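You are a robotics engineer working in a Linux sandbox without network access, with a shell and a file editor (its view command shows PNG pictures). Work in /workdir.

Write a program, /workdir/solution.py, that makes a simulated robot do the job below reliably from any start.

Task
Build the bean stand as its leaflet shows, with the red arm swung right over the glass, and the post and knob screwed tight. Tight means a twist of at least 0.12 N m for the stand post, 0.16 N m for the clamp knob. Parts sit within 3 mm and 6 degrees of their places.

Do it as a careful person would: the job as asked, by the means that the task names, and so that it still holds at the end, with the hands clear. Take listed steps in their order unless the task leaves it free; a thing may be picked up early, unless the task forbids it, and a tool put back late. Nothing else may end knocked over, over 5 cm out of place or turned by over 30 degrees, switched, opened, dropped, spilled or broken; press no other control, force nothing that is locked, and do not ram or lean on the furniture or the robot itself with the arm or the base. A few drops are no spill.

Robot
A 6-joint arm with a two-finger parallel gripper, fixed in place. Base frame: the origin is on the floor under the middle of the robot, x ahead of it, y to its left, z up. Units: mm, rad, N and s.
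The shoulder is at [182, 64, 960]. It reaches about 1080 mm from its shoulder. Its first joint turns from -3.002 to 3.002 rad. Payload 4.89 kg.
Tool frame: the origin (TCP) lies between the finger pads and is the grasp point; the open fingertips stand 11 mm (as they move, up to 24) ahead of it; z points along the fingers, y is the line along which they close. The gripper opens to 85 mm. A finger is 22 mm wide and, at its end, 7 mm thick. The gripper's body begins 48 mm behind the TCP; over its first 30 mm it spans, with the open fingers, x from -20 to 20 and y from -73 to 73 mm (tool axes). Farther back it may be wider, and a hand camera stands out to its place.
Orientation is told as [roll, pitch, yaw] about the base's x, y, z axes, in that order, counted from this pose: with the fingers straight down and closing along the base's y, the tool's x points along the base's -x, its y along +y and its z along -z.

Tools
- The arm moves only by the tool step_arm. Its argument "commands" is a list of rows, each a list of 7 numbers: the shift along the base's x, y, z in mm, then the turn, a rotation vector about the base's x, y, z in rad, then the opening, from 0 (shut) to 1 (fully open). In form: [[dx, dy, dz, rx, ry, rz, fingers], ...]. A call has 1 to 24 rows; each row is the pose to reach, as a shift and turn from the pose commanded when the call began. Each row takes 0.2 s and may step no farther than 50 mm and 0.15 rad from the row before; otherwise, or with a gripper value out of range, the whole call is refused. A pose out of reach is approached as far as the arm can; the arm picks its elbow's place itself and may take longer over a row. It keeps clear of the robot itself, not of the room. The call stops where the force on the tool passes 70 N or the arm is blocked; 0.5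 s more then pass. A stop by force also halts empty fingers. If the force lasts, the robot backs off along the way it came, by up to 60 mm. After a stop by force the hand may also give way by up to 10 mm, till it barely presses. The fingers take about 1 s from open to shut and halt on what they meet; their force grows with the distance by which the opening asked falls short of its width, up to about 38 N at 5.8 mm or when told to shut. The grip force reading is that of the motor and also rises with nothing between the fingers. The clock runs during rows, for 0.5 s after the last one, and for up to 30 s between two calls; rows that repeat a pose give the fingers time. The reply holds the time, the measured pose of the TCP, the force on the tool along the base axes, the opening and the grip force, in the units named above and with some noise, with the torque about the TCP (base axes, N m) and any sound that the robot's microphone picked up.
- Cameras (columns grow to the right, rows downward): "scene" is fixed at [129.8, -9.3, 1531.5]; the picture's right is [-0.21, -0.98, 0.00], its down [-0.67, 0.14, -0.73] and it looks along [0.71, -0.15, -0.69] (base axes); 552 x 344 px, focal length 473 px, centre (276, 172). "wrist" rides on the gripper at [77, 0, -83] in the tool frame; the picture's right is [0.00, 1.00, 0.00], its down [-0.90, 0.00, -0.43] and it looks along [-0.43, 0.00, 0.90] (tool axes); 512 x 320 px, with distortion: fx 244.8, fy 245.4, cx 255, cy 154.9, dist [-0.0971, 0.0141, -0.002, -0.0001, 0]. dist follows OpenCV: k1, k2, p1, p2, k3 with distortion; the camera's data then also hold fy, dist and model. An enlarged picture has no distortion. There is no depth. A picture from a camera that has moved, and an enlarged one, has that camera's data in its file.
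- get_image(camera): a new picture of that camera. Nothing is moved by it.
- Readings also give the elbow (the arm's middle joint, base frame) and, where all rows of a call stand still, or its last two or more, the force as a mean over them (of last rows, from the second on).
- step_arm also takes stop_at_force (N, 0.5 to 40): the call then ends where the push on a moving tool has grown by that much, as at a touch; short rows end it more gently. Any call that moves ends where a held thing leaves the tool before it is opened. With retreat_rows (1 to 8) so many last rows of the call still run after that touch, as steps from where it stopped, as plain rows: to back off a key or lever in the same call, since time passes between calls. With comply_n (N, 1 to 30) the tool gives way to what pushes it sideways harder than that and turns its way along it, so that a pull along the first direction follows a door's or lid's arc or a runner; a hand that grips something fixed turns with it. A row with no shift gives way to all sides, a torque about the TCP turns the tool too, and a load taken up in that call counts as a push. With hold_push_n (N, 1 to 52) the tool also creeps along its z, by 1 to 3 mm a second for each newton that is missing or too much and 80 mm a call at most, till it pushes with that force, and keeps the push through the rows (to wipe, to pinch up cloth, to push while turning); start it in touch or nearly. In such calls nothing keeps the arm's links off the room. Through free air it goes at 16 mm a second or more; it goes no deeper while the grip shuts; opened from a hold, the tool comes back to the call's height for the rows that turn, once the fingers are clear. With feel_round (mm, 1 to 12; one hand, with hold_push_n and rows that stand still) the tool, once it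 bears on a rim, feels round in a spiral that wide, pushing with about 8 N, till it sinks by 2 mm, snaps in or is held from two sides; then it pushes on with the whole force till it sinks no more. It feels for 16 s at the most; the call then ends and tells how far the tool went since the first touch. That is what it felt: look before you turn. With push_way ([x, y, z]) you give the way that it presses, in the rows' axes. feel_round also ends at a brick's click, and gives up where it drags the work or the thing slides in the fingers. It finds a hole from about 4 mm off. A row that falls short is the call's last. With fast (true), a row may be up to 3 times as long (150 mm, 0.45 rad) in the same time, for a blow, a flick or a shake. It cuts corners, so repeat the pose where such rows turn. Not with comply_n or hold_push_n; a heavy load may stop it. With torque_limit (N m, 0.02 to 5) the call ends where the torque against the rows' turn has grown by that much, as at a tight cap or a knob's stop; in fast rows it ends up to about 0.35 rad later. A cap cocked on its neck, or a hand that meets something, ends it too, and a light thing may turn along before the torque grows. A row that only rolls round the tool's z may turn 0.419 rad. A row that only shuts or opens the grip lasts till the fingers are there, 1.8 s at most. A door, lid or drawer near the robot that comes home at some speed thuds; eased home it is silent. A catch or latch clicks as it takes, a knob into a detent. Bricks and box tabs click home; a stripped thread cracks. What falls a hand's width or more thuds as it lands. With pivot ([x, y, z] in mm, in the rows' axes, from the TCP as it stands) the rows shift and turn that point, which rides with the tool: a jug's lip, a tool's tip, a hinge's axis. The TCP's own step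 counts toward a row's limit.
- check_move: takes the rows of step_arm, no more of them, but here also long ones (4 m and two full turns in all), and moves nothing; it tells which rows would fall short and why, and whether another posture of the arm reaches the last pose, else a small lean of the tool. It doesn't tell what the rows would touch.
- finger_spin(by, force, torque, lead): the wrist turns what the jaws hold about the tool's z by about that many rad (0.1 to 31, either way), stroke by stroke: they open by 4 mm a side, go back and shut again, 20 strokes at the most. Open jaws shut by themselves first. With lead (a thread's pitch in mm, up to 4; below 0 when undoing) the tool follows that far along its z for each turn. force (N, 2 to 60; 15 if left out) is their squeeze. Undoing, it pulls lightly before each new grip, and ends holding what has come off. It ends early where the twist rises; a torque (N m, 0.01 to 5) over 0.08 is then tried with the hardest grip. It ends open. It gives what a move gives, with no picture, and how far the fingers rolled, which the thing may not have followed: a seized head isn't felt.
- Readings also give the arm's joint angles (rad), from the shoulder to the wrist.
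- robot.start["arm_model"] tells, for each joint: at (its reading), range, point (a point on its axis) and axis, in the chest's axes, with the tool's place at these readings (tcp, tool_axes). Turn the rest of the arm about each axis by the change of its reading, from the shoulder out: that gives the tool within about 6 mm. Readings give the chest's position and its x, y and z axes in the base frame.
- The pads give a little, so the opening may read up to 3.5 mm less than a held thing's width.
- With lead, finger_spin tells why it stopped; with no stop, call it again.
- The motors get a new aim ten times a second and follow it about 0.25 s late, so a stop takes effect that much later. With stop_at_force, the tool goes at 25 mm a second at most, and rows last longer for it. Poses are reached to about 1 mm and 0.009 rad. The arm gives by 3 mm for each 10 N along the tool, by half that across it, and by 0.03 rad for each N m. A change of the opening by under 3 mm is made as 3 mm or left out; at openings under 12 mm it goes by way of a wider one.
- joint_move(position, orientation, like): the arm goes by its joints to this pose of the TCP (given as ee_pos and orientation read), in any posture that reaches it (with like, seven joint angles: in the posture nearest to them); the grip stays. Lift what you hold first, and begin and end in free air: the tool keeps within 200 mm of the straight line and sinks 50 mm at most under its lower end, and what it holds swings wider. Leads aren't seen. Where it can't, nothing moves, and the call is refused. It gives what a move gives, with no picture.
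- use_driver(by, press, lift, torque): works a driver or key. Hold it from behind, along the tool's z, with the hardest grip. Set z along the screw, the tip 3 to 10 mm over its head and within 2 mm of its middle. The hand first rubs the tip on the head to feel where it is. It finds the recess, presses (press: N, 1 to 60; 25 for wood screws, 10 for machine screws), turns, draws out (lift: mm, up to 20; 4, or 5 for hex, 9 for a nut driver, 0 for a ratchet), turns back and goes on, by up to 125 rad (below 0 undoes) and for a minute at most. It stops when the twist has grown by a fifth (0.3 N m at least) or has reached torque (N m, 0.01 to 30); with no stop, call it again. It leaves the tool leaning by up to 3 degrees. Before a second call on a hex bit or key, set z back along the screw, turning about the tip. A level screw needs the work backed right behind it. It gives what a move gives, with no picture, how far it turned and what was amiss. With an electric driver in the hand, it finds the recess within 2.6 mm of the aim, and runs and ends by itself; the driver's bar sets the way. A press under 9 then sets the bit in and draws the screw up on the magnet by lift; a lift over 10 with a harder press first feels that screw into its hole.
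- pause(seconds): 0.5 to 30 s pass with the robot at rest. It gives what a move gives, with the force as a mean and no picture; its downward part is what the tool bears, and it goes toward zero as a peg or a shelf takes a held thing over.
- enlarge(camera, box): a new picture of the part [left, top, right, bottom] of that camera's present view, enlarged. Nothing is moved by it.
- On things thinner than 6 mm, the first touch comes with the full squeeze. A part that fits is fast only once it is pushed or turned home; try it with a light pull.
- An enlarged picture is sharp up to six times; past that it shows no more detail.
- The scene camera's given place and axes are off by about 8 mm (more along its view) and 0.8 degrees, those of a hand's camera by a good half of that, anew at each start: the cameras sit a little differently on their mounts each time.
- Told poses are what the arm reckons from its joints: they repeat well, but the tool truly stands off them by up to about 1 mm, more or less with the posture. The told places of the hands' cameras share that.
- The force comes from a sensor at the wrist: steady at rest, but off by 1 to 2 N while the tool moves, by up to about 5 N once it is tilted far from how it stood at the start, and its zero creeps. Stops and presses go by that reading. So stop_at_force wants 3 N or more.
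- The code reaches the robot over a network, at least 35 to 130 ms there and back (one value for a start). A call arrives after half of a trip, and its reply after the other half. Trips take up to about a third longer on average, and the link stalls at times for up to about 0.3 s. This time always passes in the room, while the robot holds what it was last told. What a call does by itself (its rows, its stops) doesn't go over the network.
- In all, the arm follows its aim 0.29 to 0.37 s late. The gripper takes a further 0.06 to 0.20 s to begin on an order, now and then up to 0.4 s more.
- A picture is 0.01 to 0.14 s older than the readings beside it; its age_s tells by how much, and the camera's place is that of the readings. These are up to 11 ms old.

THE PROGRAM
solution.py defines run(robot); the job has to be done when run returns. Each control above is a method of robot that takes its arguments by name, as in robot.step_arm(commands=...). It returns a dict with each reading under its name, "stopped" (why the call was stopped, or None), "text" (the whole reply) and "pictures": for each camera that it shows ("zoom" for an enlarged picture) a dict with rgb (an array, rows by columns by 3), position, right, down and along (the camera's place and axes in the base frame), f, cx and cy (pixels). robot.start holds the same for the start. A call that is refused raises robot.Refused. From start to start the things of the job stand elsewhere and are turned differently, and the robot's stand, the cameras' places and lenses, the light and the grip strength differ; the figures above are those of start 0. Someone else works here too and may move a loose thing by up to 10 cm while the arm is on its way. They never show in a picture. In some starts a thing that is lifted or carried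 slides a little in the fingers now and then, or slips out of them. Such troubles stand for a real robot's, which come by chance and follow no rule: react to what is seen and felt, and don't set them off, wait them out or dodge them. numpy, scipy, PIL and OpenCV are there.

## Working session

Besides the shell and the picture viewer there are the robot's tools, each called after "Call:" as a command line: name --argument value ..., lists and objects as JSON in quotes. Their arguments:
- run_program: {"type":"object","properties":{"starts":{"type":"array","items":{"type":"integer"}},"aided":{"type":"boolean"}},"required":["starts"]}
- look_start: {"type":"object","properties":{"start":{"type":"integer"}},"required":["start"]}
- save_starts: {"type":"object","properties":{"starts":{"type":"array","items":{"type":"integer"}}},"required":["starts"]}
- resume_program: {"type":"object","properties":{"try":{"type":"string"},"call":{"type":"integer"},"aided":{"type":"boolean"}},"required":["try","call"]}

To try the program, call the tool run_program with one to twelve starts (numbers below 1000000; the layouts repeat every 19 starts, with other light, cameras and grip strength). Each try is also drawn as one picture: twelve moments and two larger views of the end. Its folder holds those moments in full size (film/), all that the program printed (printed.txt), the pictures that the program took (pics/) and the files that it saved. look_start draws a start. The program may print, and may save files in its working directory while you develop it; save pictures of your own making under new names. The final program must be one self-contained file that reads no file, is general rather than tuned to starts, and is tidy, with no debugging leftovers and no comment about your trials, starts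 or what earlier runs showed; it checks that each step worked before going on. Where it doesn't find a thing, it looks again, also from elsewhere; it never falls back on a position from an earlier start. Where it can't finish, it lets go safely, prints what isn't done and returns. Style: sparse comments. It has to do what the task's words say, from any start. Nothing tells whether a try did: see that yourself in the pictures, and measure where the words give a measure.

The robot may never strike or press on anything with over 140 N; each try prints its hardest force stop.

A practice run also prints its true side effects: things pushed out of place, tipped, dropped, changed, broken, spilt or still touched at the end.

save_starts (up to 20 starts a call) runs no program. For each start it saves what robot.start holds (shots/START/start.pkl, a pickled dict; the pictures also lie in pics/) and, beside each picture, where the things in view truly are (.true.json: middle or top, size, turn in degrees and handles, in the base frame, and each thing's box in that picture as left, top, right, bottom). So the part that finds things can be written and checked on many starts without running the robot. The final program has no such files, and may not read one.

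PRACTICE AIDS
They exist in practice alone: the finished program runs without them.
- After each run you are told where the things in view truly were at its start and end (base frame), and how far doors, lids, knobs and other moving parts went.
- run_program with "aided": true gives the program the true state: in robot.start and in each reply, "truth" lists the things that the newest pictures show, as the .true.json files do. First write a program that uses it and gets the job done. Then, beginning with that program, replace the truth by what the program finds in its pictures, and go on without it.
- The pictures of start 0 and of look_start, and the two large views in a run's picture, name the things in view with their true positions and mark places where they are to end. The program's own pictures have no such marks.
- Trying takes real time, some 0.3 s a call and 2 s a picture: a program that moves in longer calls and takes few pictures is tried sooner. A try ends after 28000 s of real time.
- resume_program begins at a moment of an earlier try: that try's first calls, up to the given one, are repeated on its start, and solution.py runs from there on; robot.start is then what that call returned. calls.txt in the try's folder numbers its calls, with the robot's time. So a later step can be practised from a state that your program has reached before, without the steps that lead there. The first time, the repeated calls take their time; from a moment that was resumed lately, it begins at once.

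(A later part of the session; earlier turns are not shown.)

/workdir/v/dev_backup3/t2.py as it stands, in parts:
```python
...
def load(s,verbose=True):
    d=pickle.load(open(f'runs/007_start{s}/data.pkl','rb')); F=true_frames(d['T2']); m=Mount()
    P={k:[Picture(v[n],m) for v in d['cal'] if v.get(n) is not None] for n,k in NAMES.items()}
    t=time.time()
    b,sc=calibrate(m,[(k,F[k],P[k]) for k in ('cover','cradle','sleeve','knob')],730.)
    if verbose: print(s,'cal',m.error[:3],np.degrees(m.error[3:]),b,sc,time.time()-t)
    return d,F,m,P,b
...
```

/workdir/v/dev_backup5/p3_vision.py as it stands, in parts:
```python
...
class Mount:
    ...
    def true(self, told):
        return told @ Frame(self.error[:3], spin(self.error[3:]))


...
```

View /workdir/runs/052_start81/film.png

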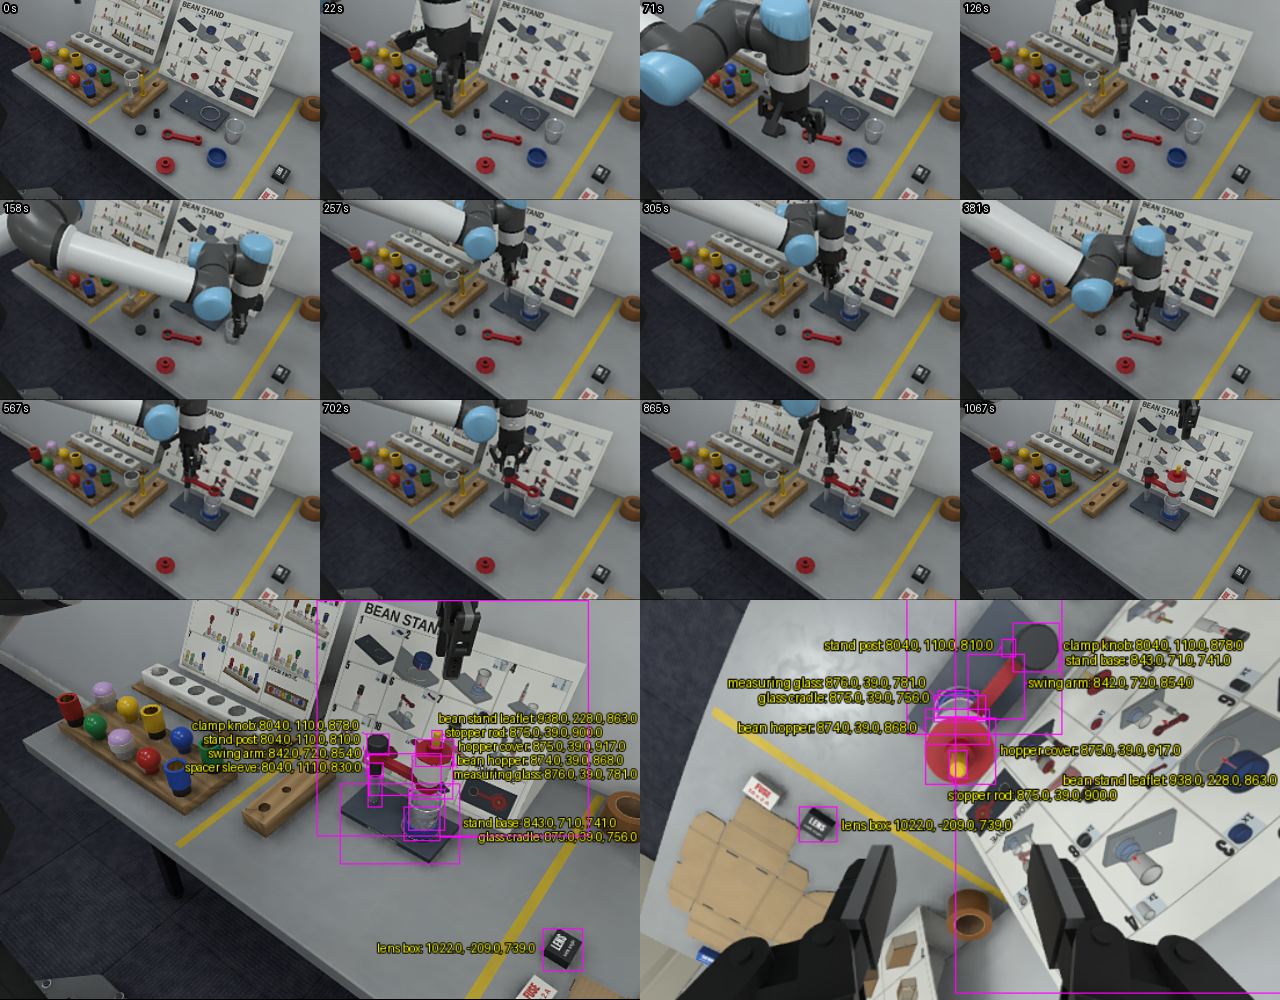

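View /workdir/runs/052_start84/film.png

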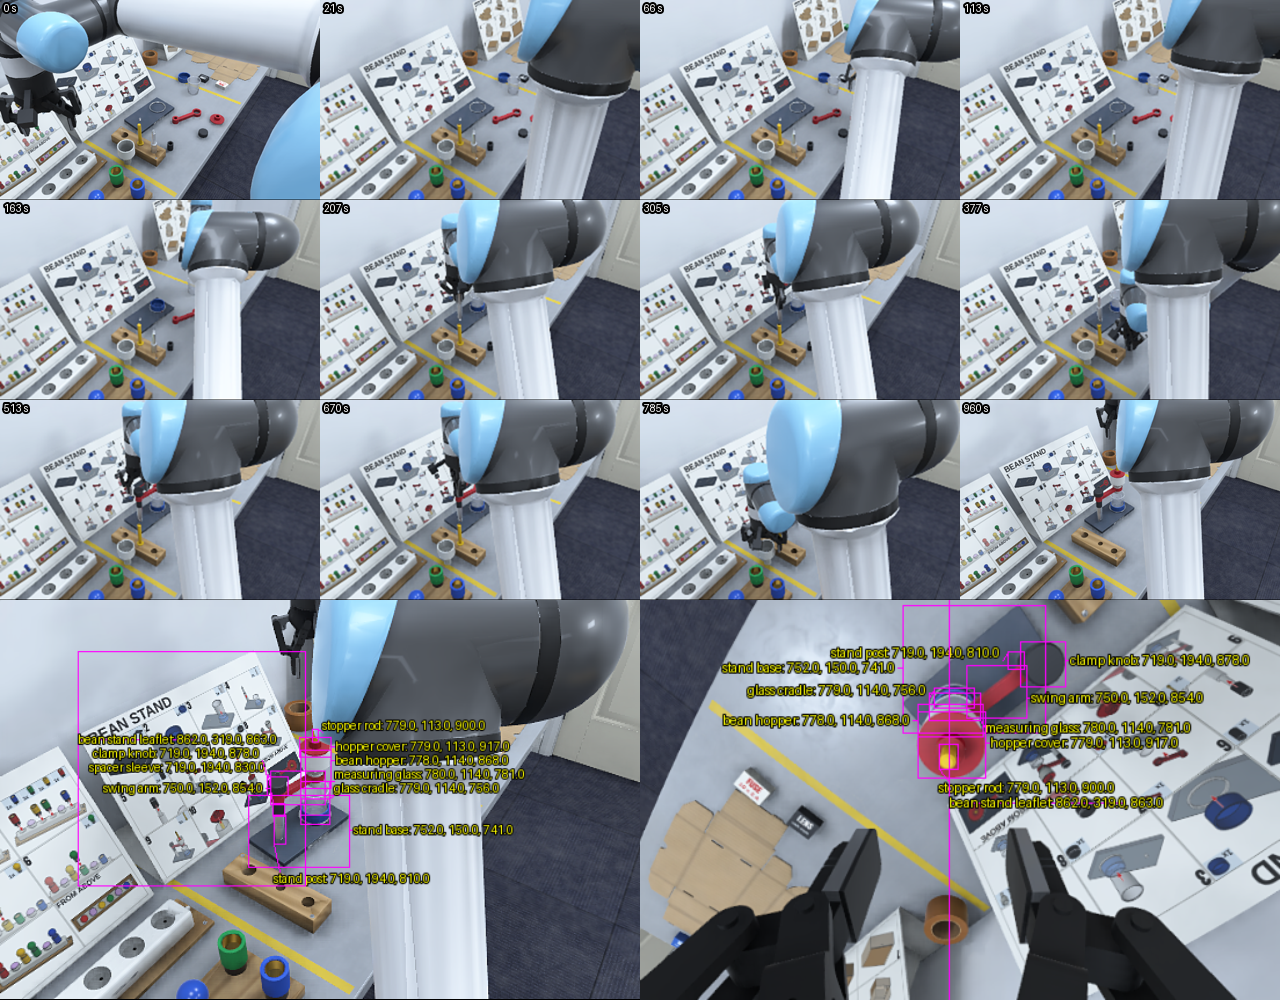

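```bash
cd /workdir && python3 - <<'E'
import glob,cv2,numpy as np,json,os
rows=[]
for d in ('052_start81','052_start84'):
    fs=sorted(glob.glob(f'runs/{d}/pics/*.png'),key=lambda f:int(os.path.basename(f).split('_')[0]))
    names=[os.path.basename(f)[:-4] for f in fs]
    # last run of whole wrist pictures = the re-survey
    idx=[i for i in range(len(fs)-3) if all('wrist' in n for n in names[i:i+4]) and 'wrist' not in names[i-1]]
    i=idx[-1]
    j=i
    while 'wrist' in names[j]: j+=1
    pick=[i-3,i-2,i-1,j,j+1]
    print(d,[ (names[k], np.round(json.load(open(fs[k][:-4]+'.json'))['position']).tolist()) for k in pick])
    ims=[cv2.putText(cv2.resize(cv2.imread(fs[k]),(320,200)),names[k],(4,16),0,0.6,(255,0,255),2) for k in pick]
    rows.append(np.hstack(ims))
cv2.imwrite('v/a.png',np.vstack(rows))
E
```

```text
052_start81 [('568_zoom', [628.0, -110.0, 909.0]), ('569_wrist', [628.0, -110.0, 909.0]), ('573_zoom', [629.0, -110.0, 852.0]), ('610_zoom', [697.0, -127.0, 938.0]), ('612_zoom', [770.0, -80.0, 937.0])]
052_start84 [('453_zoom', [603.0, -79.0, 908.0]), ('454_wrist', [603.0, -79.0, 908.0]), ('457_zoom', [603.0, -78.0, 851.0]), ('494_zoom', [668.0, -62.0, 937.0]), ('496_zoom', [737.0, -10.0, 937.0])]
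```

View /workdir/v/a.png

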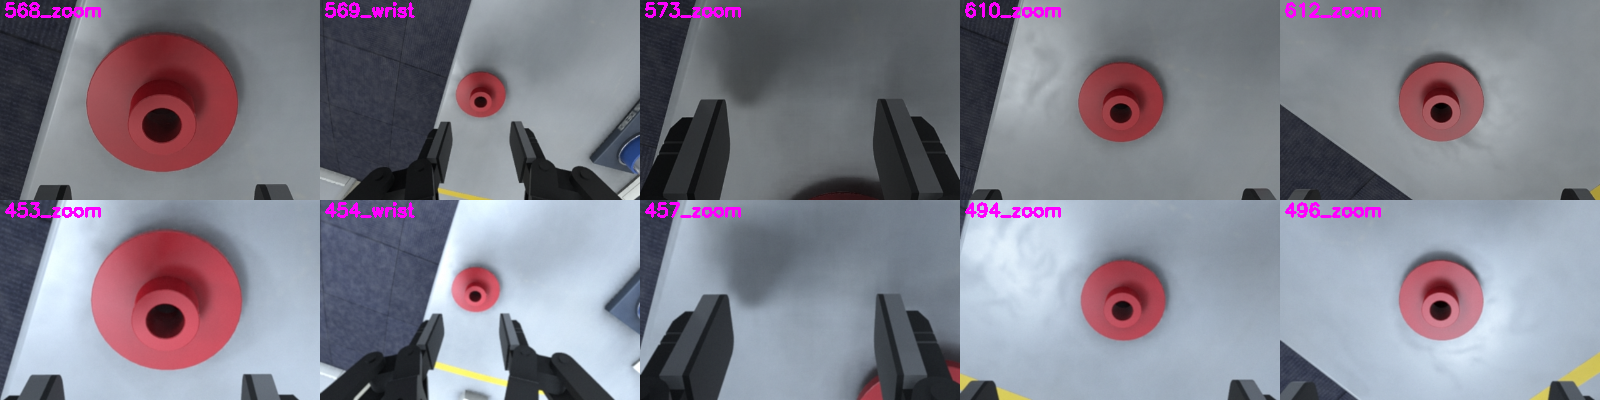

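Call:
run_program --starts '[85,86,87,88]'

```text
start 85: the program ran to its end; ended at 948 s after 470 calls; force stops 0; side effects: none; picture: runs/053_start85/film.png
truly, at the start (base frame, mm): stand base middle [860.0, 6.0, 741.0], turned 149.0 degrees; glass cradle middle [933.0, -220.0, 742.0], turned -63.0 degrees; measuring glass middle [796.0, -135.0, 763.0], turned -117.0 degrees; spacer sleeve middle [716.0, -164.0, 745.0], turned 88.0 degrees; swing arm middle [679.0, -61.0, 741.0], turned 14.0 degrees; bean hopper middle [521.0, 60.0, 772.0], turned -93.0 degrees; stopper rod middle [649.0, 69.0, 806.0], turned -45.0 degrees; hopper cover middle [1047.0, -192.0, 742.0], turned -67.0 degrees; stand post middle [608.0, 28.0, 800.0], turned -45.0 degrees; clamp knob middle [735.0, -227.0, 741.0], turned 132.0 degrees; yellow bulb adapter middle [392.0, 279.0, 777.0], turned -45.0 degrees; dome night light middle [336.0, 223.0, 773.0], turned -45.0 degrees; blue bulb middle [453.0, 218.0, 772.0], turned -45.0 degrees; red bulb middle [397.0, 162.0, 772.0], turned -45.0 degrees; green bulb adapter middle [514.0, 158.0, 777.0], turned -45.0 degrees; blue bulb adapter middle [457.0, 101.0, 777.0], turned -45.0 degrees
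truly, at the end (base frame, mm): stand base middle [860.0, 6.0, 741.0], turned 149.0 degrees; glass cradle middle [821.0, 29.0, 756.0], turned -26.0 degrees; measuring glass middle [821.0, 29.0, 781.0], turned -105.0 degrees; spacer sleeve middle [907.0, -23.0, 830.0], turned 164.0 degrees; swing arm middle [861.0, 5.0, 854.0], turned 148.0 degrees; bean hopper middle [822.0, 30.0, 868.0], turned -62.0 degrees; stopper rod middle [821.0, 30.0, 900.0], turned -47.0 degrees; hopper cover middle [821.0, 30.0, 917.0], turned -64.0 degrees; stand post middle [907.0, -22.0, 810.0], turned -82.0 degrees; clamp knob middle [907.0, -22.0, 878.0], turned 152.0 degrees; bean stand leaflet middle [970.0, 158.0, 863.0], turned -45.0 degrees; green bulb adapter middle [514.0, 158.0, 777.0], turned -45.0 degrees
truly, parts that move: brown mailer left inner wall turns from 90 (shut) to 0 (open) degrees: 0 at the start, 0 to 0 on the way, 0 at the end; brown mailer left wall top turns from 90 (shut) to 0 (open) degrees: 0 at the start, 0 to 0 on the way, 0 at the end; brown mailer left outer wall turns from 90 (shut) to 0 (open) degrees: -0 at the start, -0 to -0 on the way, -0 at the end; brown mailer left front ear turns from 90 (shut) to 0 (open) degrees: -0 at the start, -0 to -0 on the way, -0 at the end; brown mailer left back ear turns from 90 (shut) to 0 (open) degrees: 0 at the start, 0 to 0 on the way, 0 at the end; brown mailer left lid wing turns from 90 (shut) to 0 (open) degrees: 0 at the start, 0 to 0 on the way, 0 at the end
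The bean stand is built.

start 86: the program ran to its end; ended at 1020 s after 521 calls; force stops 0; side effects: none; picture: runs/053_start86/film.png
truly, at the start (base frame, mm): stand base middle [911.0, -59.0, 741.0], turned -46.0 degrees; glass cradle middle [997.0, -252.0, 742.0], turned -117.0 degrees; measuring glass middle [897.0, -190.0, 763.0], turned 51.0 degrees; spacer sleeve middle [891.0, -276.0, 745.0], turned 66.0 degrees; swing arm middle [776.0, -111.0, 741.0], turned -58.0 degrees; bean hopper middle [610.0, -60.0, 772.0], turned -105.0 degrees; stopper rod middle [684.0, 34.0, 806.0], turned -45.0 degrees; hopper cover middle [786.0, -289.0, 742.0], turned -111.0 degrees; stand post middle [643.0, -7.0, 800.0], turned -45.0 degrees; clamp knob middle [703.0, -154.0, 741.0], turned -168.0 degrees; blue bulb middle [489.0, 183.0, 772.0], turned -45.0 degrees; green bulb adapter middle [549.0, 122.0, 777.0], turned -45.0 degrees; yellow bulb adapter middle [428.0, 244.0, 777.0], turned -45.0 degrees; red bulb middle [432.0, 127.0, 772.0], turned -45.0 degrees; blue bulb adapter middle [493.0, 66.0, 777.0], turned -45.0 degrees; dome night light middle [371.0, 187.0, 773.0], turned -45.0 degrees
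truly, at the end (base frame, mm): stand base middle [911.0, -59.0, 741.0], turned -46.0 degrees; glass cradle middle [943.0, -92.0, 756.0], turned -64.0 degrees; measuring glass middle [943.0, -93.0, 781.0], turned 58.0 degrees; spacer sleeve middle [873.0, -20.0, 830.0], turned 79.0 degrees; swing arm middle [910.0, -58.0, 854.0], turned -47.0 degrees; bean hopper middle [942.0, -93.0, 868.0], turned -100.0 degrees; stopper rod middle [942.0, -94.0, 900.0], turned -50.0 degrees; hopper cover middle [942.0, -95.0, 917.0], turned -92.0 degrees; stand post middle [873.0, -20.0, 810.0], turned -109.0 degrees; clamp knob middle [873.0, -20.0, 878.0], turned -157.0 degrees; bean stand leaflet middle [1009.0, 103.0, 863.0], turned -49.0 degrees; lens box middle [1057.0, -315.0, 739.0], turned 43.0 degrees
truly, parts that move: brown mailer left inner wall turns from 90 (shut) to 0 (open) degrees: 0 at the start, 0 to 0 on the way, 0 at the end; brown mailer left wall top turns from 90 (shut) to 0 (open) degrees: 0 at the start, 0 to 0 on the way, 0 at the end; brown mailer left back ear turns from 90 (shut) to 0 (open) degrees: 0 at the start, 0 to 0 on the way, 0 at the end; brown mailer left outer wall turns from 90 (shut) to 0 (open) degrees: -0 at the start, -0 to -0 on the way, -0 at the end; brown mailer left lid wing turns from 90 (shut) to 0 (open) degrees: 0 at the start, 0 to 0 on the way, 0 at the end; brown mailer left front ear turns from 90 (shut) to 0 (open) degrees: -0 at the start, -0 to -0 on the way, -0 at the end
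The bean stand is built.

start 87: the program ran to its end; ended at 872 s after 430 calls; force stops 0; side effects: none; picture: runs/053_start87/film.png
truly, at the start (base frame, mm): stand base middle [825.0, 231.0, 741.0], turned -68.0 degrees; glass cradle middle [808.0, -52.0, 742.0], turned -149.0 degrees; measuring glass middle [943.0, 94.0, 763.0], turned 133.0 degrees; spacer sleeve middle [575.0, 310.0, 745.0], turned 45.0 degrees; swing arm middle [700.0, 105.0, 741.0], turned 50.0 degrees; bean hopper middle [699.0, 427.0, 772.0], turned 124.0 degrees; stopper rod middle [649.0, 281.0, 806.0], turned -45.0 degrees; hopper cover middle [853.0, 36.0, 742.0], turned -33.0 degrees; stand post middle [608.0, 240.0, 800.0], turned -45.0 degrees; clamp knob middle [756.0, 20.0, 741.0], turned 134.0 degrees; blue bulb adapter middle [458.0, 313.0, 777.0], turned -45.0 degrees; red bulb middle [397.0, 374.0, 772.0], turned -45.0 degrees; green bulb adapter middle [514.0, 370.0, 777.0], turned -45.0 degrees; blue bulb middle [453.0, 431.0, 772.0], turned -45.0 degrees; dome night light middle [336.0, 435.0, 773.0], turned -45.0 degrees; yellow bulb adapter middle [392.0, 491.0, 777.0], turned -45.0 degrees
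truly, at the end (base frame, mm): stand base middle [825.0, 231.0, 741.0], turned -68.0 degrees; glass cradle middle [842.0, 189.0, 756.0], turned -78.0 degrees; measuring glass middle [842.0, 189.0, 781.0], turned 139.0 degrees; spacer sleeve middle [804.0, 282.0, 830.0], turned 81.0 degrees; swing arm middle [824.0, 233.0, 854.0], turned -67.0 degrees; bean hopper middle [842.0, 189.0, 868.0], turned 119.0 degrees; stopper rod middle [843.0, 189.0, 900.0], turned -55.0 degrees; hopper cover middle [843.0, 188.0, 917.0], turned -22.0 degrees; stand post middle [804.0, 282.0, 810.0], turned -49.0 degrees; clamp knob middle [804.0, 282.0, 878.0], turned 159.0 degrees; bean stand leaflet middle [985.0, 356.0, 863.0], turned -45.0 degrees
truly, parts that move: brown mailer left outer wall turns from 90 (shut) to 0 (open) degrees: -0 at the start, -0 to -0 on the way, -0 at the end; brown mailer left front ear turns from 90 (shut) to 0 (open) degrees: -0 at the start, -0 to -0 on the way, -0 at the end; brown mailer left lid wing turns from 90 (shut) to 0 (open) degrees: 0 at the start, 0 to 0 on the way, 0 at the end; brown mailer left inner wall turns from 90 (shut) to 0 (open) degrees: 0 at the start, 0 to 0 on the way, 0 at the end; brown mailer left wall top turns from 90 (shut) to 0 (open) degrees: 0 at the start, 0 to 0 on the way, 0 at the end; brown mailer left back ear turns from 90 (shut) to 0 (open) degrees: 0 at the start, 0 to 0 on the way, 0 at the end
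The bean stand is built.

start 88: the program ran to its end; ended at 1118 s after 533 calls; force stops 0; side effects: clips box on the floor; clips box was pushed out of place; parcel tape was pushed out of place; mailer leaflet was pushed out of place; picture: runs/053_start88/film.png
truly, at the start (base frame, mm): stand base middle [903.0, 67.0, 741.0], turned -63.0 degrees; glass cradle middle [1070.0, -40.0, 742.0], turned 26.0 degrees; measuring glass middle [920.0, -193.0, 763.0], turned -80.0 degrees; spacer sleeve middle [624.0, 65.0, 745.0], turned -28.0 degrees; swing arm middle [795.0, -4.0, 741.0], turned -52.0 degrees; bean hopper middle [643.0, 173.0, 772.0], turned 52.0 degrees; stopper rod middle [720.0, 140.0, 806.0], turned -45.0 degrees; hopper cover middle [786.0, -119.0, 742.0], turned 149.0 degrees; stand post middle [679.0, 99.0, 800.0], turned -45.0 degrees; clamp knob middle [723.0, -70.0, 741.0], turned -39.0 degrees
truly, at the end (base frame, mm): stand base middle [902.0, 67.0, 741.0], turned -62.0 degrees; glass cradle middle [923.0, 28.0, 756.0], turned 21.0 degrees; measuring glass middle [923.0, 28.0, 781.0], turned -65.0 degrees; spacer sleeve middle [877.0, 116.0, 830.0], turned -75.0 degrees; swing arm middle [902.0, 69.0, 854.0], turned -62.0 degrees; bean hopper middle [924.0, 28.0, 868.0], turned 48.0 degrees; stopper rod middle [924.0, 27.0, 900.0], turned -56.0 degrees; hopper cover middle [924.0, 27.0, 917.0], turned 162.0 degrees; stand post middle [877.0, 116.0, 810.0], turned -118.0 degrees; clamp knob middle [877.0, 116.0, 878.0], turned -18.0 degrees; bean stand leaflet middle [1148.0, 84.0, 863.0], turned -38.0 degrees
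truly, parts that move: brown mailer left inner wall turns from 90 (shut) to 0 (open) degrees: 0 at the start, 0 to 0 on the way, 0 at the end; brown mailer left wall top turns from 90 (shut) to 0 (open) degrees: 0 at the start, 0 to 0 on the way, 0 at the end; brown mailer left outer wall turns from 90 (shut) to 0 (open) degrees: -0 at the start, -0 to -0 on the way, -0 at the end; brown mailer left front ear turns from 90 (shut) to 0 (open) degrees: -0 at the start, -0 to -0 on the way, -0 at the end; brown mailer left lid wing turns from 90 (shut) to 0 (open) degrees: 0 at the start, 0 to 0 on the way, 0 at the end; brown mailer left back ear turns from 90 (shut) to 0 (open) degrees: 0 at the start, 0 to 0 on the way, 0 at the end
Trouble: the glass is not where it was expected.
The bean stand is built.
```

View /workdir/runs/053_start88/film.png

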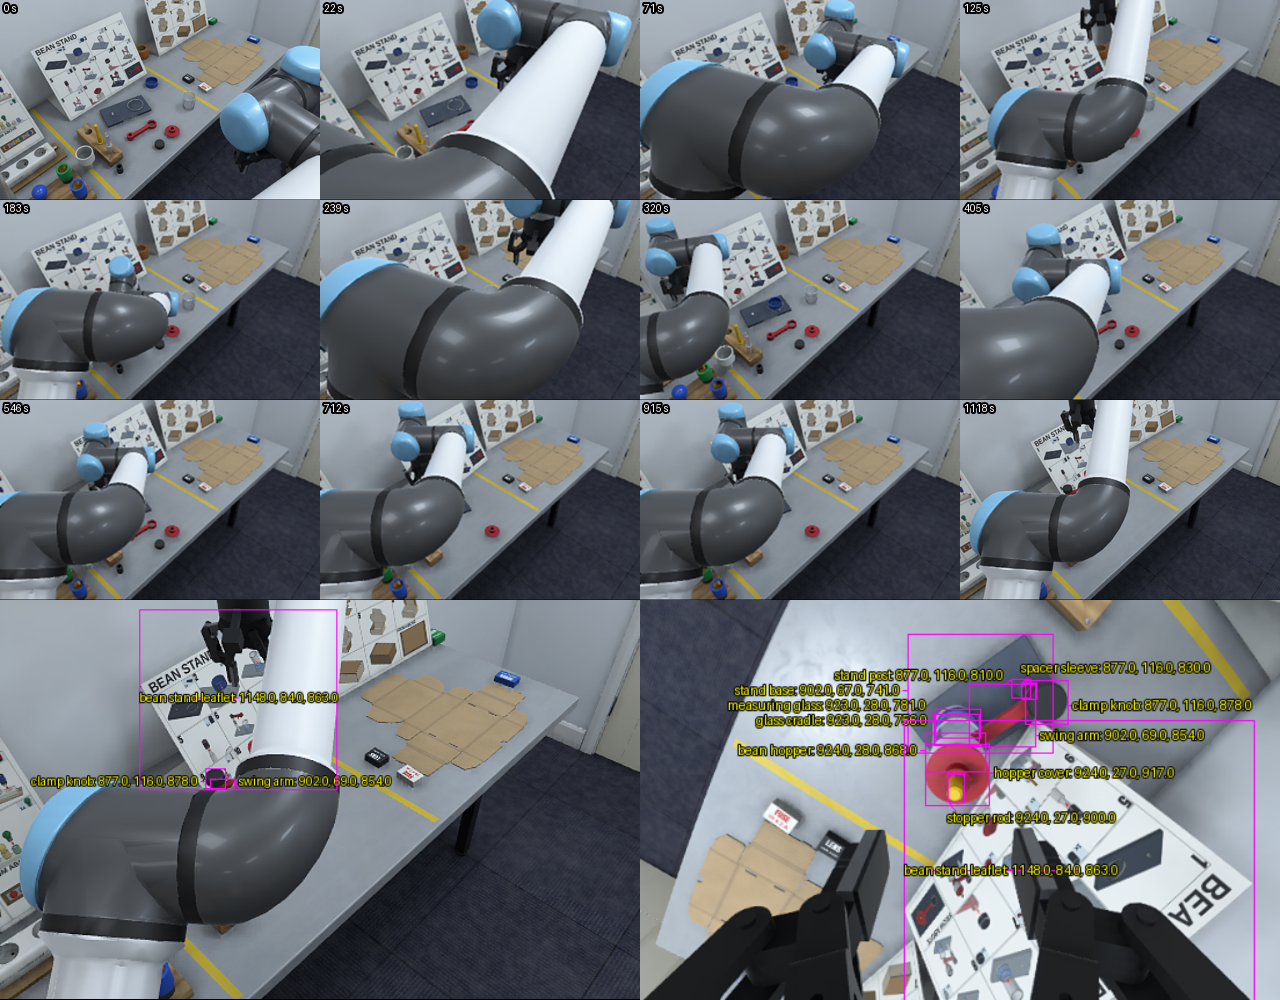

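```bash
cd /workdir; ls runs/053_start88/film; python3 - <<'E'
import glob,cv2,numpy as np,json,os
d='053_start88'
fs=sorted(glob.glob(f'runs/{d}/pics/*.png'),key=lambda f:int(os.path.basename(f).split('_')[0]))
for f in fs[:110]:
    j=json.load(open(f[:-4]+'.json'))
    print(os.path.basename(f)[:-4], np.round(j['position']).tolist(), np.round(j['along'],2).tolist(), j.get('time_s'), end=' | ')
    print()
E
```

```text
00_0s.png
01_22s.png
02_71s.png
03_125s.png
04_183s.png
05_239s.png
06_320s.png
07_405s.png
08_546s.png
09_712s.png
10_915s.png
11_1118s.png
000_scene [110.0, -76.0, 1545.0] [0.72, -0.02, -0.7] None | 
000_wrist [374.0, -305.0, 1089.0] [0.43, -0.0, -0.9] None | 
003_wrist [387.0, -158.0, 1164.0] [0.39, -0.19, -0.9] None | 
006_wrist [414.0, -81.0, 1164.0] [0.42, -0.1, -0.9] None | 
008_wrist [423.0, 1.0, 1165.0] [0.43, -0.0, -0.9] None | 
010_wrist [414.0, 81.0, 1165.0] [0.42, 0.1, -0.9] None | 
013_wrist [386.0, 158.0, 1164.0] [0.39, 0.19, -0.9] None | 
015_wrist [532.0, 228.0, 1164.0] [0.39, 0.19, -0.9] None | 
017_wrist [560.0, 155.0, 1164.0] [0.41, 0.13, -0.9] None | 
020_wrist [578.0, 78.0, 1164.0] [0.43, 0.06, -0.9] None | 
022_wrist [583.0, 0.0, 1164.0] [0.43, -0.0, -0.9] None | 
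024_wrist [577.0, -78.0, 1164.0] [0.43, -0.06, -0.9] None | 
027_wrist [560.0, -155.0, 1164.0] [0.41, -0.12, -0.9] None | 
029_wrist [531.0, -228.0, 1164.0] [0.39, -0.18, -0.9] None | 
032_zoom [654.0, -74.0, 1033.0] [0.4, -0.15, -0.9] None | 
033_zoom [654.0, -74.0, 1033.0] [0.4, -0.15, -0.9] None | 
035_zoom [612.0, -59.0, 917.0] [0.67, -0.24, -0.7] None | 
036_zoom [612.0, -59.0, 917.0] [0.67, -0.24, -0.7] None | 
039_zoom [814.0, -28.0, 943.0] [-0.12, -0.41, -0.9] None | 
040_zoom [814.0, -28.0, 943.0] [-0.12, -0.41, -0.9] None | 
042_zoom [785.0, -125.0, 1065.0] [0.01, 0.0, -1.0] None | 
043_zoom [785.0, -125.0, 1065.0] [0.01, 0.0, -1.0] None | 
046_zoom [788.0, -123.0, 965.0] [-0.0, 0.0, -1.0] None | 
047_zoom [788.0, -123.0, 965.0] [-0.0, 0.0, -1.0] None | 
049_zoom [718.0, -98.0, 888.0] [0.4, -0.15, -0.9] None | 
052_zoom [728.0, -252.0, 1033.0] [0.18, 0.39, -0.9] None | 
053_zoom [728.0, -252.0, 1033.0] [0.18, 0.39, -0.9] None | 
055_zoom [787.0, -122.0, 965.0] [-0.0, -0.01, -1.0] None | 
058_zoom [863.0, -186.0, 942.0] [-0.33, 0.28, -0.9] None | 
059_zoom [863.0, -186.0, 942.0] [-0.33, 0.28, -0.9] None | 
061_zoom [785.0, -121.0, 1065.0] [0.01, -0.01, -1.0] None | 
062_zoom [785.0, -121.0, 1065.0] [0.01, -0.01, -1.0] None | 
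068_wrist [668.0, -206.0, 1163.0] [0.41, -0.13, -0.9] None | 
070_wrist [687.0, -140.0, 1164.0] [0.42, -0.1, -0.9] None | 
072_wrist [698.0, -75.0, 1164.0] [0.43, -0.05, -0.9] None | 
074_wrist [816.0, -97.0, 1164.0] [0.43, -0.06, -0.9] None | 
077_wrist [822.0, -30.0, 1164.0] [0.43, -0.02, -0.9] None | 
079_wrist [821.0, 38.0, 1164.0] [0.43, 0.02, -0.9] None | 
081_wrist [646.0, 14.0, 1163.0] [0.43, 0.01, -0.9] None | 
083_wrist [640.0, 81.0, 1164.0] [0.43, 0.06, -0.9] None | 
086_wrist [628.0, 146.0, 1164.0] [0.42, 0.11, -0.9] None | 
090_zoom [961.0, -35.0, 866.0] [0.76, -0.03, -0.65] None | 
091_wrist [961.0, -35.0, 866.0] [0.76, -0.03, -0.65] None | 
094_zoom [962.0, -33.0, 805.0] [0.76, -0.03, -0.65] None | 
098_zoom [861.0, 36.0, 840.0] [0.76, -0.1, -0.65] None | 
099_zoom [861.0, 36.0, 840.0] [0.76, -0.1, -0.65] None | 
101_zoom [815.0, 42.0, 830.0] [0.76, -0.1, -0.65] None | 
107_zoom [815.0, 42.0, 865.0] [0.76, -0.1, -0.65] None | 
110_zoom [846.0, -163.0, 945.0] [0.4, -0.16, -0.9] None | 
117_wrist [387.0, -158.0, 1164.0] [0.39, -0.18, -0.9] None | 
119_wrist [414.0, -81.0, 1164.0] [0.42, -0.1, -0.9] None | 
121_wrist [424.0, 0.0, 1164.0] [0.43, -0.0, -0.9] None | 
124_wrist [414.0, 82.0, 1164.0] [0.42, 0.1, -0.9] None | 
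126_wrist [387.0, 159.0, 1164.0] [0.39, 0.19, -0.9] None | 
128_wrist [531.0, 228.0, 1164.0] [0.39, 0.19, -0.9] None | 
130_wrist [560.0, 155.0, 1164.0] [0.41, 0.13, -0.9] None | 
132_wrist [578.0, 78.0, 1164.0] [0.42, 0.07, -0.9] None | 
134_wrist [583.0, -0.0, 1164.0] [0.43, 0.01, -0.9] None | 
137_wrist [577.0, -78.0, 1164.0] [0.43, -0.07, -0.9] None | 
139_wrist [560.0, -155.0, 1164.0] [0.41, -0.13, -0.9] None | 
141_wrist [531.0, -228.0, 1164.0] [0.39, -0.18, -0.9] None | 
144_wrist [670.0, -204.0, 1164.0] [0.41, -0.14, -0.9] None | 
146_wrist [688.0, -139.0, 1164.0] [0.42, -0.1, -0.9] None | 
148_wrist [699.0, -75.0, 1164.0] [0.43, -0.04, -0.9] None | 
150_wrist [649.0, 15.0, 1164.0] [0.43, 0.01, -0.9] None | 
152_wrist [644.0, 81.0, 1164.0] [0.43, 0.06, -0.9] None | 
154_wrist [631.0, 146.0, 1164.0] [0.42, 0.11, -0.9] None | 
157_zoom [885.0, -103.0, 958.0] [0.41, -0.12, -0.9] None | 
159_zoom [952.0, -47.0, 958.0] [0.04, -0.42, -0.9] None | 
161_zoom [854.0, -143.0, 951.0] [0.4, -0.15, -0.9] None | 
164_zoom [924.0, -93.0, 951.0] [0.01, -0.43, -0.9] None | 
166_zoom [864.0, -91.0, 951.0] [0.41, -0.12, -0.9] None | 
168_zoom [931.0, -36.0, 950.0] [0.04, -0.43, -0.9] None | 
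171_zoom [785.0, 313.0, 951.0] [0.42, 0.1, -0.9] None | 
173_zoom [815.0, 394.0, 951.0] [0.25, -0.35, -0.9] None | 
175_zoom [989.0, -122.0, 958.0] [-0.29, -0.32, -0.9] None | 
179_zoom [945.0, -255.0, 957.0] [-0.04, 0.43, -0.9] None | 
181_zoom [832.0, 277.0, 950.0] [0.42, 0.08, -0.9] None | 
183_zoom [868.0, 357.0, 950.0] [0.23, -0.37, -0.9] None | 
186_zoom [853.0, -167.0, 957.0] [0.4, -0.15, -0.9] None | 
188_zoom [924.0, -118.0, 957.0] [0.01, -0.43, -0.9] None | 
191_zoom [875.0, -98.0, 933.0] [0.54, -0.15, -0.83] None | 
195_zoom [876.0, -99.0, 870.0] [0.54, -0.15, -0.83] None | 
198_zoom [873.0, 69.0, 924.0] [0.56, -0.06, -0.83] None | 
199_zoom [873.0, 69.0, 924.0] [0.56, -0.06, -0.83] None | 
201_zoom [838.0, 39.0, 913.0] [0.54, -0.07, -0.84] None | 
206_zoom [838.0, 38.0, 935.0] [0.54, -0.06, -0.84] None | 
211_zoom [655.0, 28.0, 1019.0] [0.14, 0.4, -0.9] None | 
212_wrist [655.0, 27.0, 1019.0] [0.14, 0.4, -0.9] None | 
215_zoom [654.0, 28.0, 925.0] [0.14, 0.4, -0.9] None | 
219_zoom [847.0, 116.0, 959.0] [0.43, -0.01, -0.9] None | 
220_zoom [847.0, 116.0, 959.0] [0.43, -0.01, -0.9] None | 
222_zoom [801.0, 119.0, 949.0] [0.43, -0.01, -0.9] None | 
231_zoom [861.0, 192.0, 1014.0] [0.09, -0.43, -0.9] None | 
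234_zoom [800.0, 118.0, 1012.0] [0.43, -0.01, -0.9] None | 
284_zoom [803.0, 140.0, 1014.0] [0.42, -0.14, -0.9] None | 
285_zoom [803.0, 140.0, 1013.0] [0.42, -0.14, -0.9] None | 
289_zoom [564.0, 18.0, 914.0] [0.34, 0.27, -0.9] None | 
290_wrist [564.0, 18.0, 914.0] [0.34, 0.27, -0.9] None | 
293_zoom [563.0, 18.0, 847.0] [0.34, 0.27, -0.9] None | 
296_zoom [844.0, 117.0, 1009.0] [0.44, -0.01, -0.9] None | 
297_zoom [844.0, 117.0, 1009.0] [0.44, -0.01, -0.9] None | 
299_zoom [800.0, 119.0, 998.0] [0.44, -0.01, -0.9] None | 
304_zoom [799.0, 118.0, 1006.0] [0.44, -0.01, -0.9] None | 
309_zoom [747.0, 61.0, 906.0] [0.26, -0.35, -0.9] None | 
310_wrist [747.0, 61.0, 906.0] [0.26, -0.35, -0.9] None | 
313_zoom [747.0, 61.0, 843.0] [0.26, -0.34, -0.9] None | 
316_zoom [848.0, 98.0, 1004.0] [0.19, -0.39, -0.9] None | 
317_zoom [848.0, 99.0, 1004.0] [0.19, -0.39, -0.9] None | 
318_zoom [848.0, 99.0, 1004.0] [0.19, -0.39, -0.9] None | 
```

```bash
cd /workdir && python3 - <<'E'
import glob,cv2,numpy as np,json,os
d='runs/053_start88/film/'
fs=sorted(glob.glob(d+'*.png'))
ims=[cv2.putText(cv2.imread(fs[k]),os.path.basename(fs[k]),(4,330),0,0.6,(255,0,255),2) for k in (0,3,4,5,6,7,8,9,11)]
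print(ims[0].shape)
cv2.imwrite('v/a.png',np.vstack([np.hstack(ims[i:i+3]) for i in (0,3,6)]))
E
sed -n 80,112p runs/053_start88/calls.txt | tr '\n' '|'; python3 - <<'E'
import json,glob
for f in glob.glob('/workdir/shots/12/pics/*true.json'):
    for t in json.load(open(f))['things']: print(t['name'],t['centre'],t['size'],t['yaw'],t['tilt'],t['foot_top_z'])
E
```

```text
(400, 640, 3)
80 171.7 s enlarge|81 173.7 s step_arm|82 177.5 s step_arm|83 177.5 s enlarge|84 177.7 s enlarge|85 179.8 s step_arm|86 179.9 s enlarge|87 181.1 s step_arm|88 182.9 s step_arm|89 184.4 s step_arm|90 186.2 s step_arm|91 186.2 s enlarge|92 188.3 s step_arm|93 191.0 s step_arm|94 191.0 s enlarge|95 192.5 s step_arm|96 195.4 s step_arm|97 196.7 s step_arm|98 197.6 s step_arm|99 200.7 s step_arm|100 200.8 s get_image|101 202.5 s step_arm|102 202.5 s get_image|103 204.2 s step_arm|104 204.3 s get_image|105 206.0 s step_arm|106 206.1 s get_image|107 207.8 s step_arm|108 207.8 s get_image|109 209.9 s step_arm|110 210.0 s get_image|111 211.7 s step_arm|112 211.8 s get_image|stand base [903.0, 67.0, 741.0] [190.0, 100.0, 23.0] -63.0 0 [730.0, 753.0]
glass cradle [1070.0, -40.0, 742.0] [58.0, 58.0, 24.0] 26.0 0 [730.0, 754.0]
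measuring glass [920.0, -193.0, 763.0] [58.0, 58.0, 66.0] -80.0 0 [730.0, 796.0]
spacer sleeve [624.0, 65.0, 745.0] [22.0, 21.0, 30.0] -28.0 0 [730.0, 760.0]
swing arm [795.0, -4.0, 741.0] [132.0, 38.0, 22.0] -52.0 0 [730.0, 752.0]
bean hopper [643.0, 173.0, 772.0] [56.0, 56.0, 85.0] 52.0 0 [730.0, 815.0]
stopper rod [720.0, 140.0, 806.0] [23.0, 23.0, 105.0] -45.0 0 [754.0, 859.0]
hopper cover [786.0, -119.0, 742.0] [57.0, 57.0, 24.0] 149.0 0 [730.0, 754.0]
stand post [679.0, 99.0, 800.0] [20.0, 20.0, 132.0] -45.0 0 [734.0, 866.0]
clamp knob [723.0, -70.0, 741.0] [36.0, 36.0, 21.0] -39.0 0 [730.0, 751.0]
red bulb [467.0, 233.0, 772.0] [45.0, 45.0, 76.0] -45.0 0 [734.0, 810.0]
dome night light [407.0, 293.0, 773.0] [47.0, 47.0, 73.0] -45.0 0 [736.0, 809.0]
blue bulb [524.0, 289.0, 772.0] [45.0, 45.0, 76.0] -45.0 0 [734.0, 810.0]
yellow bulb adapter [463.0, 350.0, 777.0] [41.0, 41.0, 81.0] -45.0 0 [736.0, 817.0]
blue bulb adapter [528.0, 172.0, 777.0] [41.0, 41.0, 81.0] -45.0 0 [736.0, 817.0]
green bulb adapter [585.0, 228.0, 777.0] [41.0, 41.0, 81.0] -45.0 0 [736.0, 817.0]
stand base [903.0, 67.0, 741.0] [190.0, 100.0, 23.0] -63.0 0 [730.0, 753.0]
glass cradle [1070.0, -40.0, 742.0] [58.0, 58.0, 24.0] 26.0 0 [730.0, 754.0]
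measuring glass [920.0, -193.0, 763.0] [58.0, 58.0, 66.0] -80.0 0 [730.0, 796.0]
spacer sleeve [624.0, 65.0, 745.0] [22.0, 21.0, 30.0] -28.0 0 [730.0, 760.0]
swing arm [795.0, -4.0, 741.0] [132.0, 38.0, 22.0] -52.0 0 [730.0, 752.0]
bean hopper [643.0, 173.0, 772.0] [56.0, 56.0, 85.0] 52.0 0 [730.0, 815.0]
stopper rod [720.0, 140.0, 806.0] [23.0, 23.0, 105.0] -45.0 0 [754.0, 859.0]
hopper cover [786.0, -119.0, 742.0] [57.0, 57.0, 24.0] 149.0 0 [730.0, 754.0]
stand post [679.0, 99.0, 800.0] [20.0, 20.0, 132.0] -45.0 0 [734.0, 866.0]
clamp knob [723.0, -70.0, 741.0] [36.0, 36.0, 21.0] -39.0 0 [730.0, 751.0]
red bulb [467.0, 233.0, 772.0] [45.0, 45.0, 76.0] -45.0 0 [734.0, 810.0]
dome night light [407.0, 293.0, 773.0] [47.0, 47.0, 73.0] -45.0 0 [736.0, 809.0]
blue bulb [524.0, 289.0, 772.0] [45.0, 45.0, 76.0] -45.0 0 [734.0, 810.0]
yellow bulb adapter [463.0, 350.0, 777.0] [41.0, 41.0, 81.0] -45.0 0 [736.0, 817.0]
blue bulb adapter [528.0, 172.0, 777.0] [41.0, 41.0, 81.0] -45.0 0 [736.0, 817.0]
green bulb adapter [585.0, 228.0, 777.0] [41.0, 41.0, 81.0] -45.0 0 [736.0, 817.0]
```

View /workdir/v/a.png

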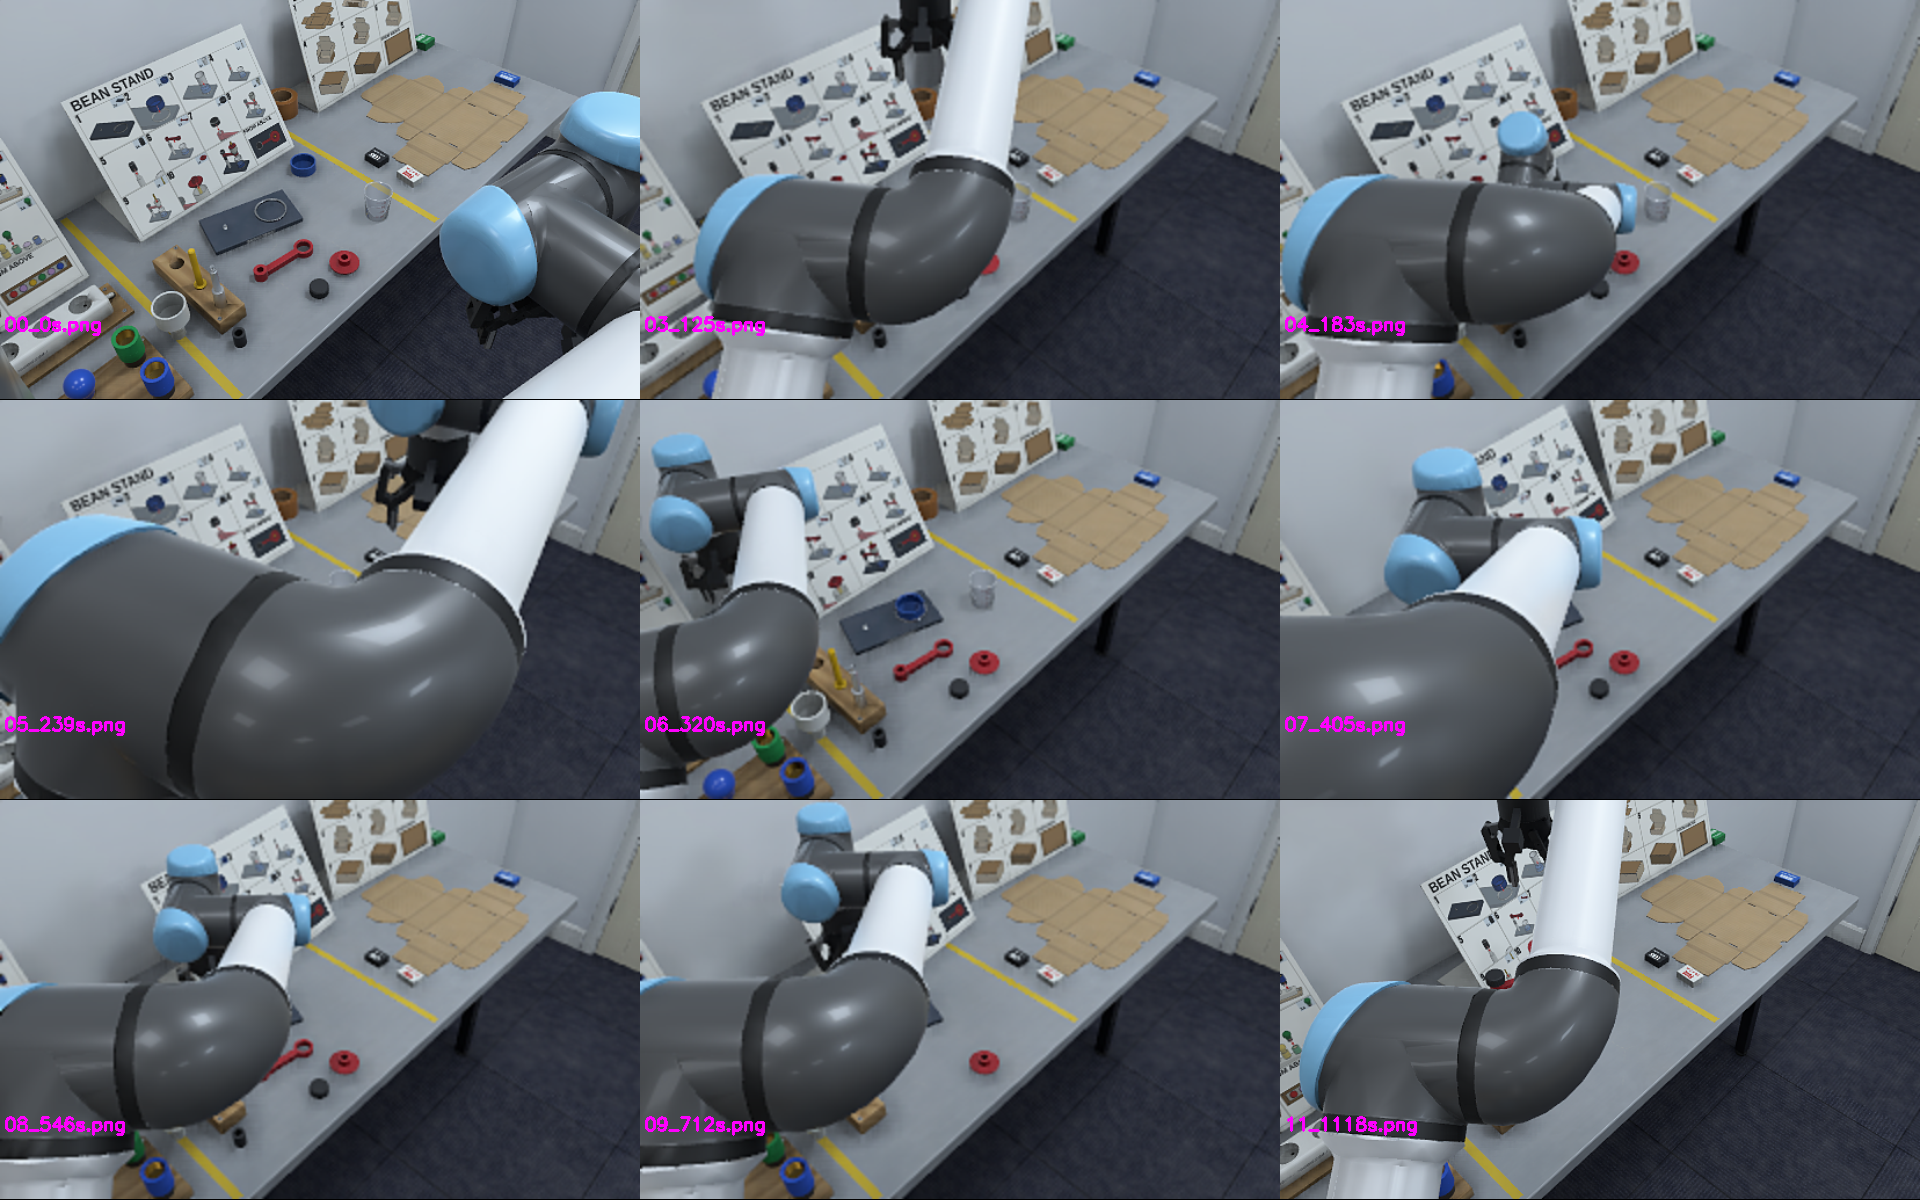

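```bash
cd /workdir && python3 - <<'E'
import glob,cv2,numpy as np,json,os
d='runs/053_start88/pics/'
ks=[110,157,159,161,164,166,168,171,173,175,179,181,183,186,188,191]
ims=[cv2.putText(cv2.resize(cv2.imread(glob.glob(d+f'{k:03d}_*.png')[0]),(448,280)),str(k),(4,20),0,0.7,(255,0,255),2) for k in ks]
cv2.imwrite('v/a.png',np.vstack([np.hstack(ims[i:i+4]) for i in (0,4,8,12)]))
E
sed -n 132,175p runs/053_start88/calls.txt | tr '\n' '|'
```

```text
132 245.7 s get_image|133 247.4 s step_arm|134 247.4 s get_image|135 280.9 s step_arm|136 281.0 s enlarge|137 284.8 s step_arm|138 284.8 s enlarge|139 295.0 s step_arm|140 295.0 s enlarge|141 298.6 s step_arm|142 298.7 s enlarge|143 306.5 s step_arm|144 306.6 s enlarge|145 310.2 s step_arm|146 310.3 s enlarge|147 320.2 s step_arm|148 320.3 s enlarge|149 323.9 s step_arm|150 324.0 s enlarge|151 331.0 s step_arm|152 331.1 s enlarge|153 336.3 s step_arm|154 339.8 s step_arm|155 339.9 s enlarge|156 349.8 s step_arm|157 349.8 s enlarge|158 353.5 s step_arm|159 353.5 s enlarge|160 364.0 s step_arm|161 364.0 s enlarge|162 367.7 s step_arm|163 367.7 s enlarge|164 376.7 s step_arm|165 380.3 s step_arm|166 380.4 s enlarge|167 381.8 s step_arm|168 383.9 s step_arm|169 383.9 s enlarge|170 385.7 s step_arm|171 389.9 s step_arm|172 389.9 s enlarge|173 390.1 s enlarge|174 392.2 s step_arm|175 392.2 s enlarge|
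```

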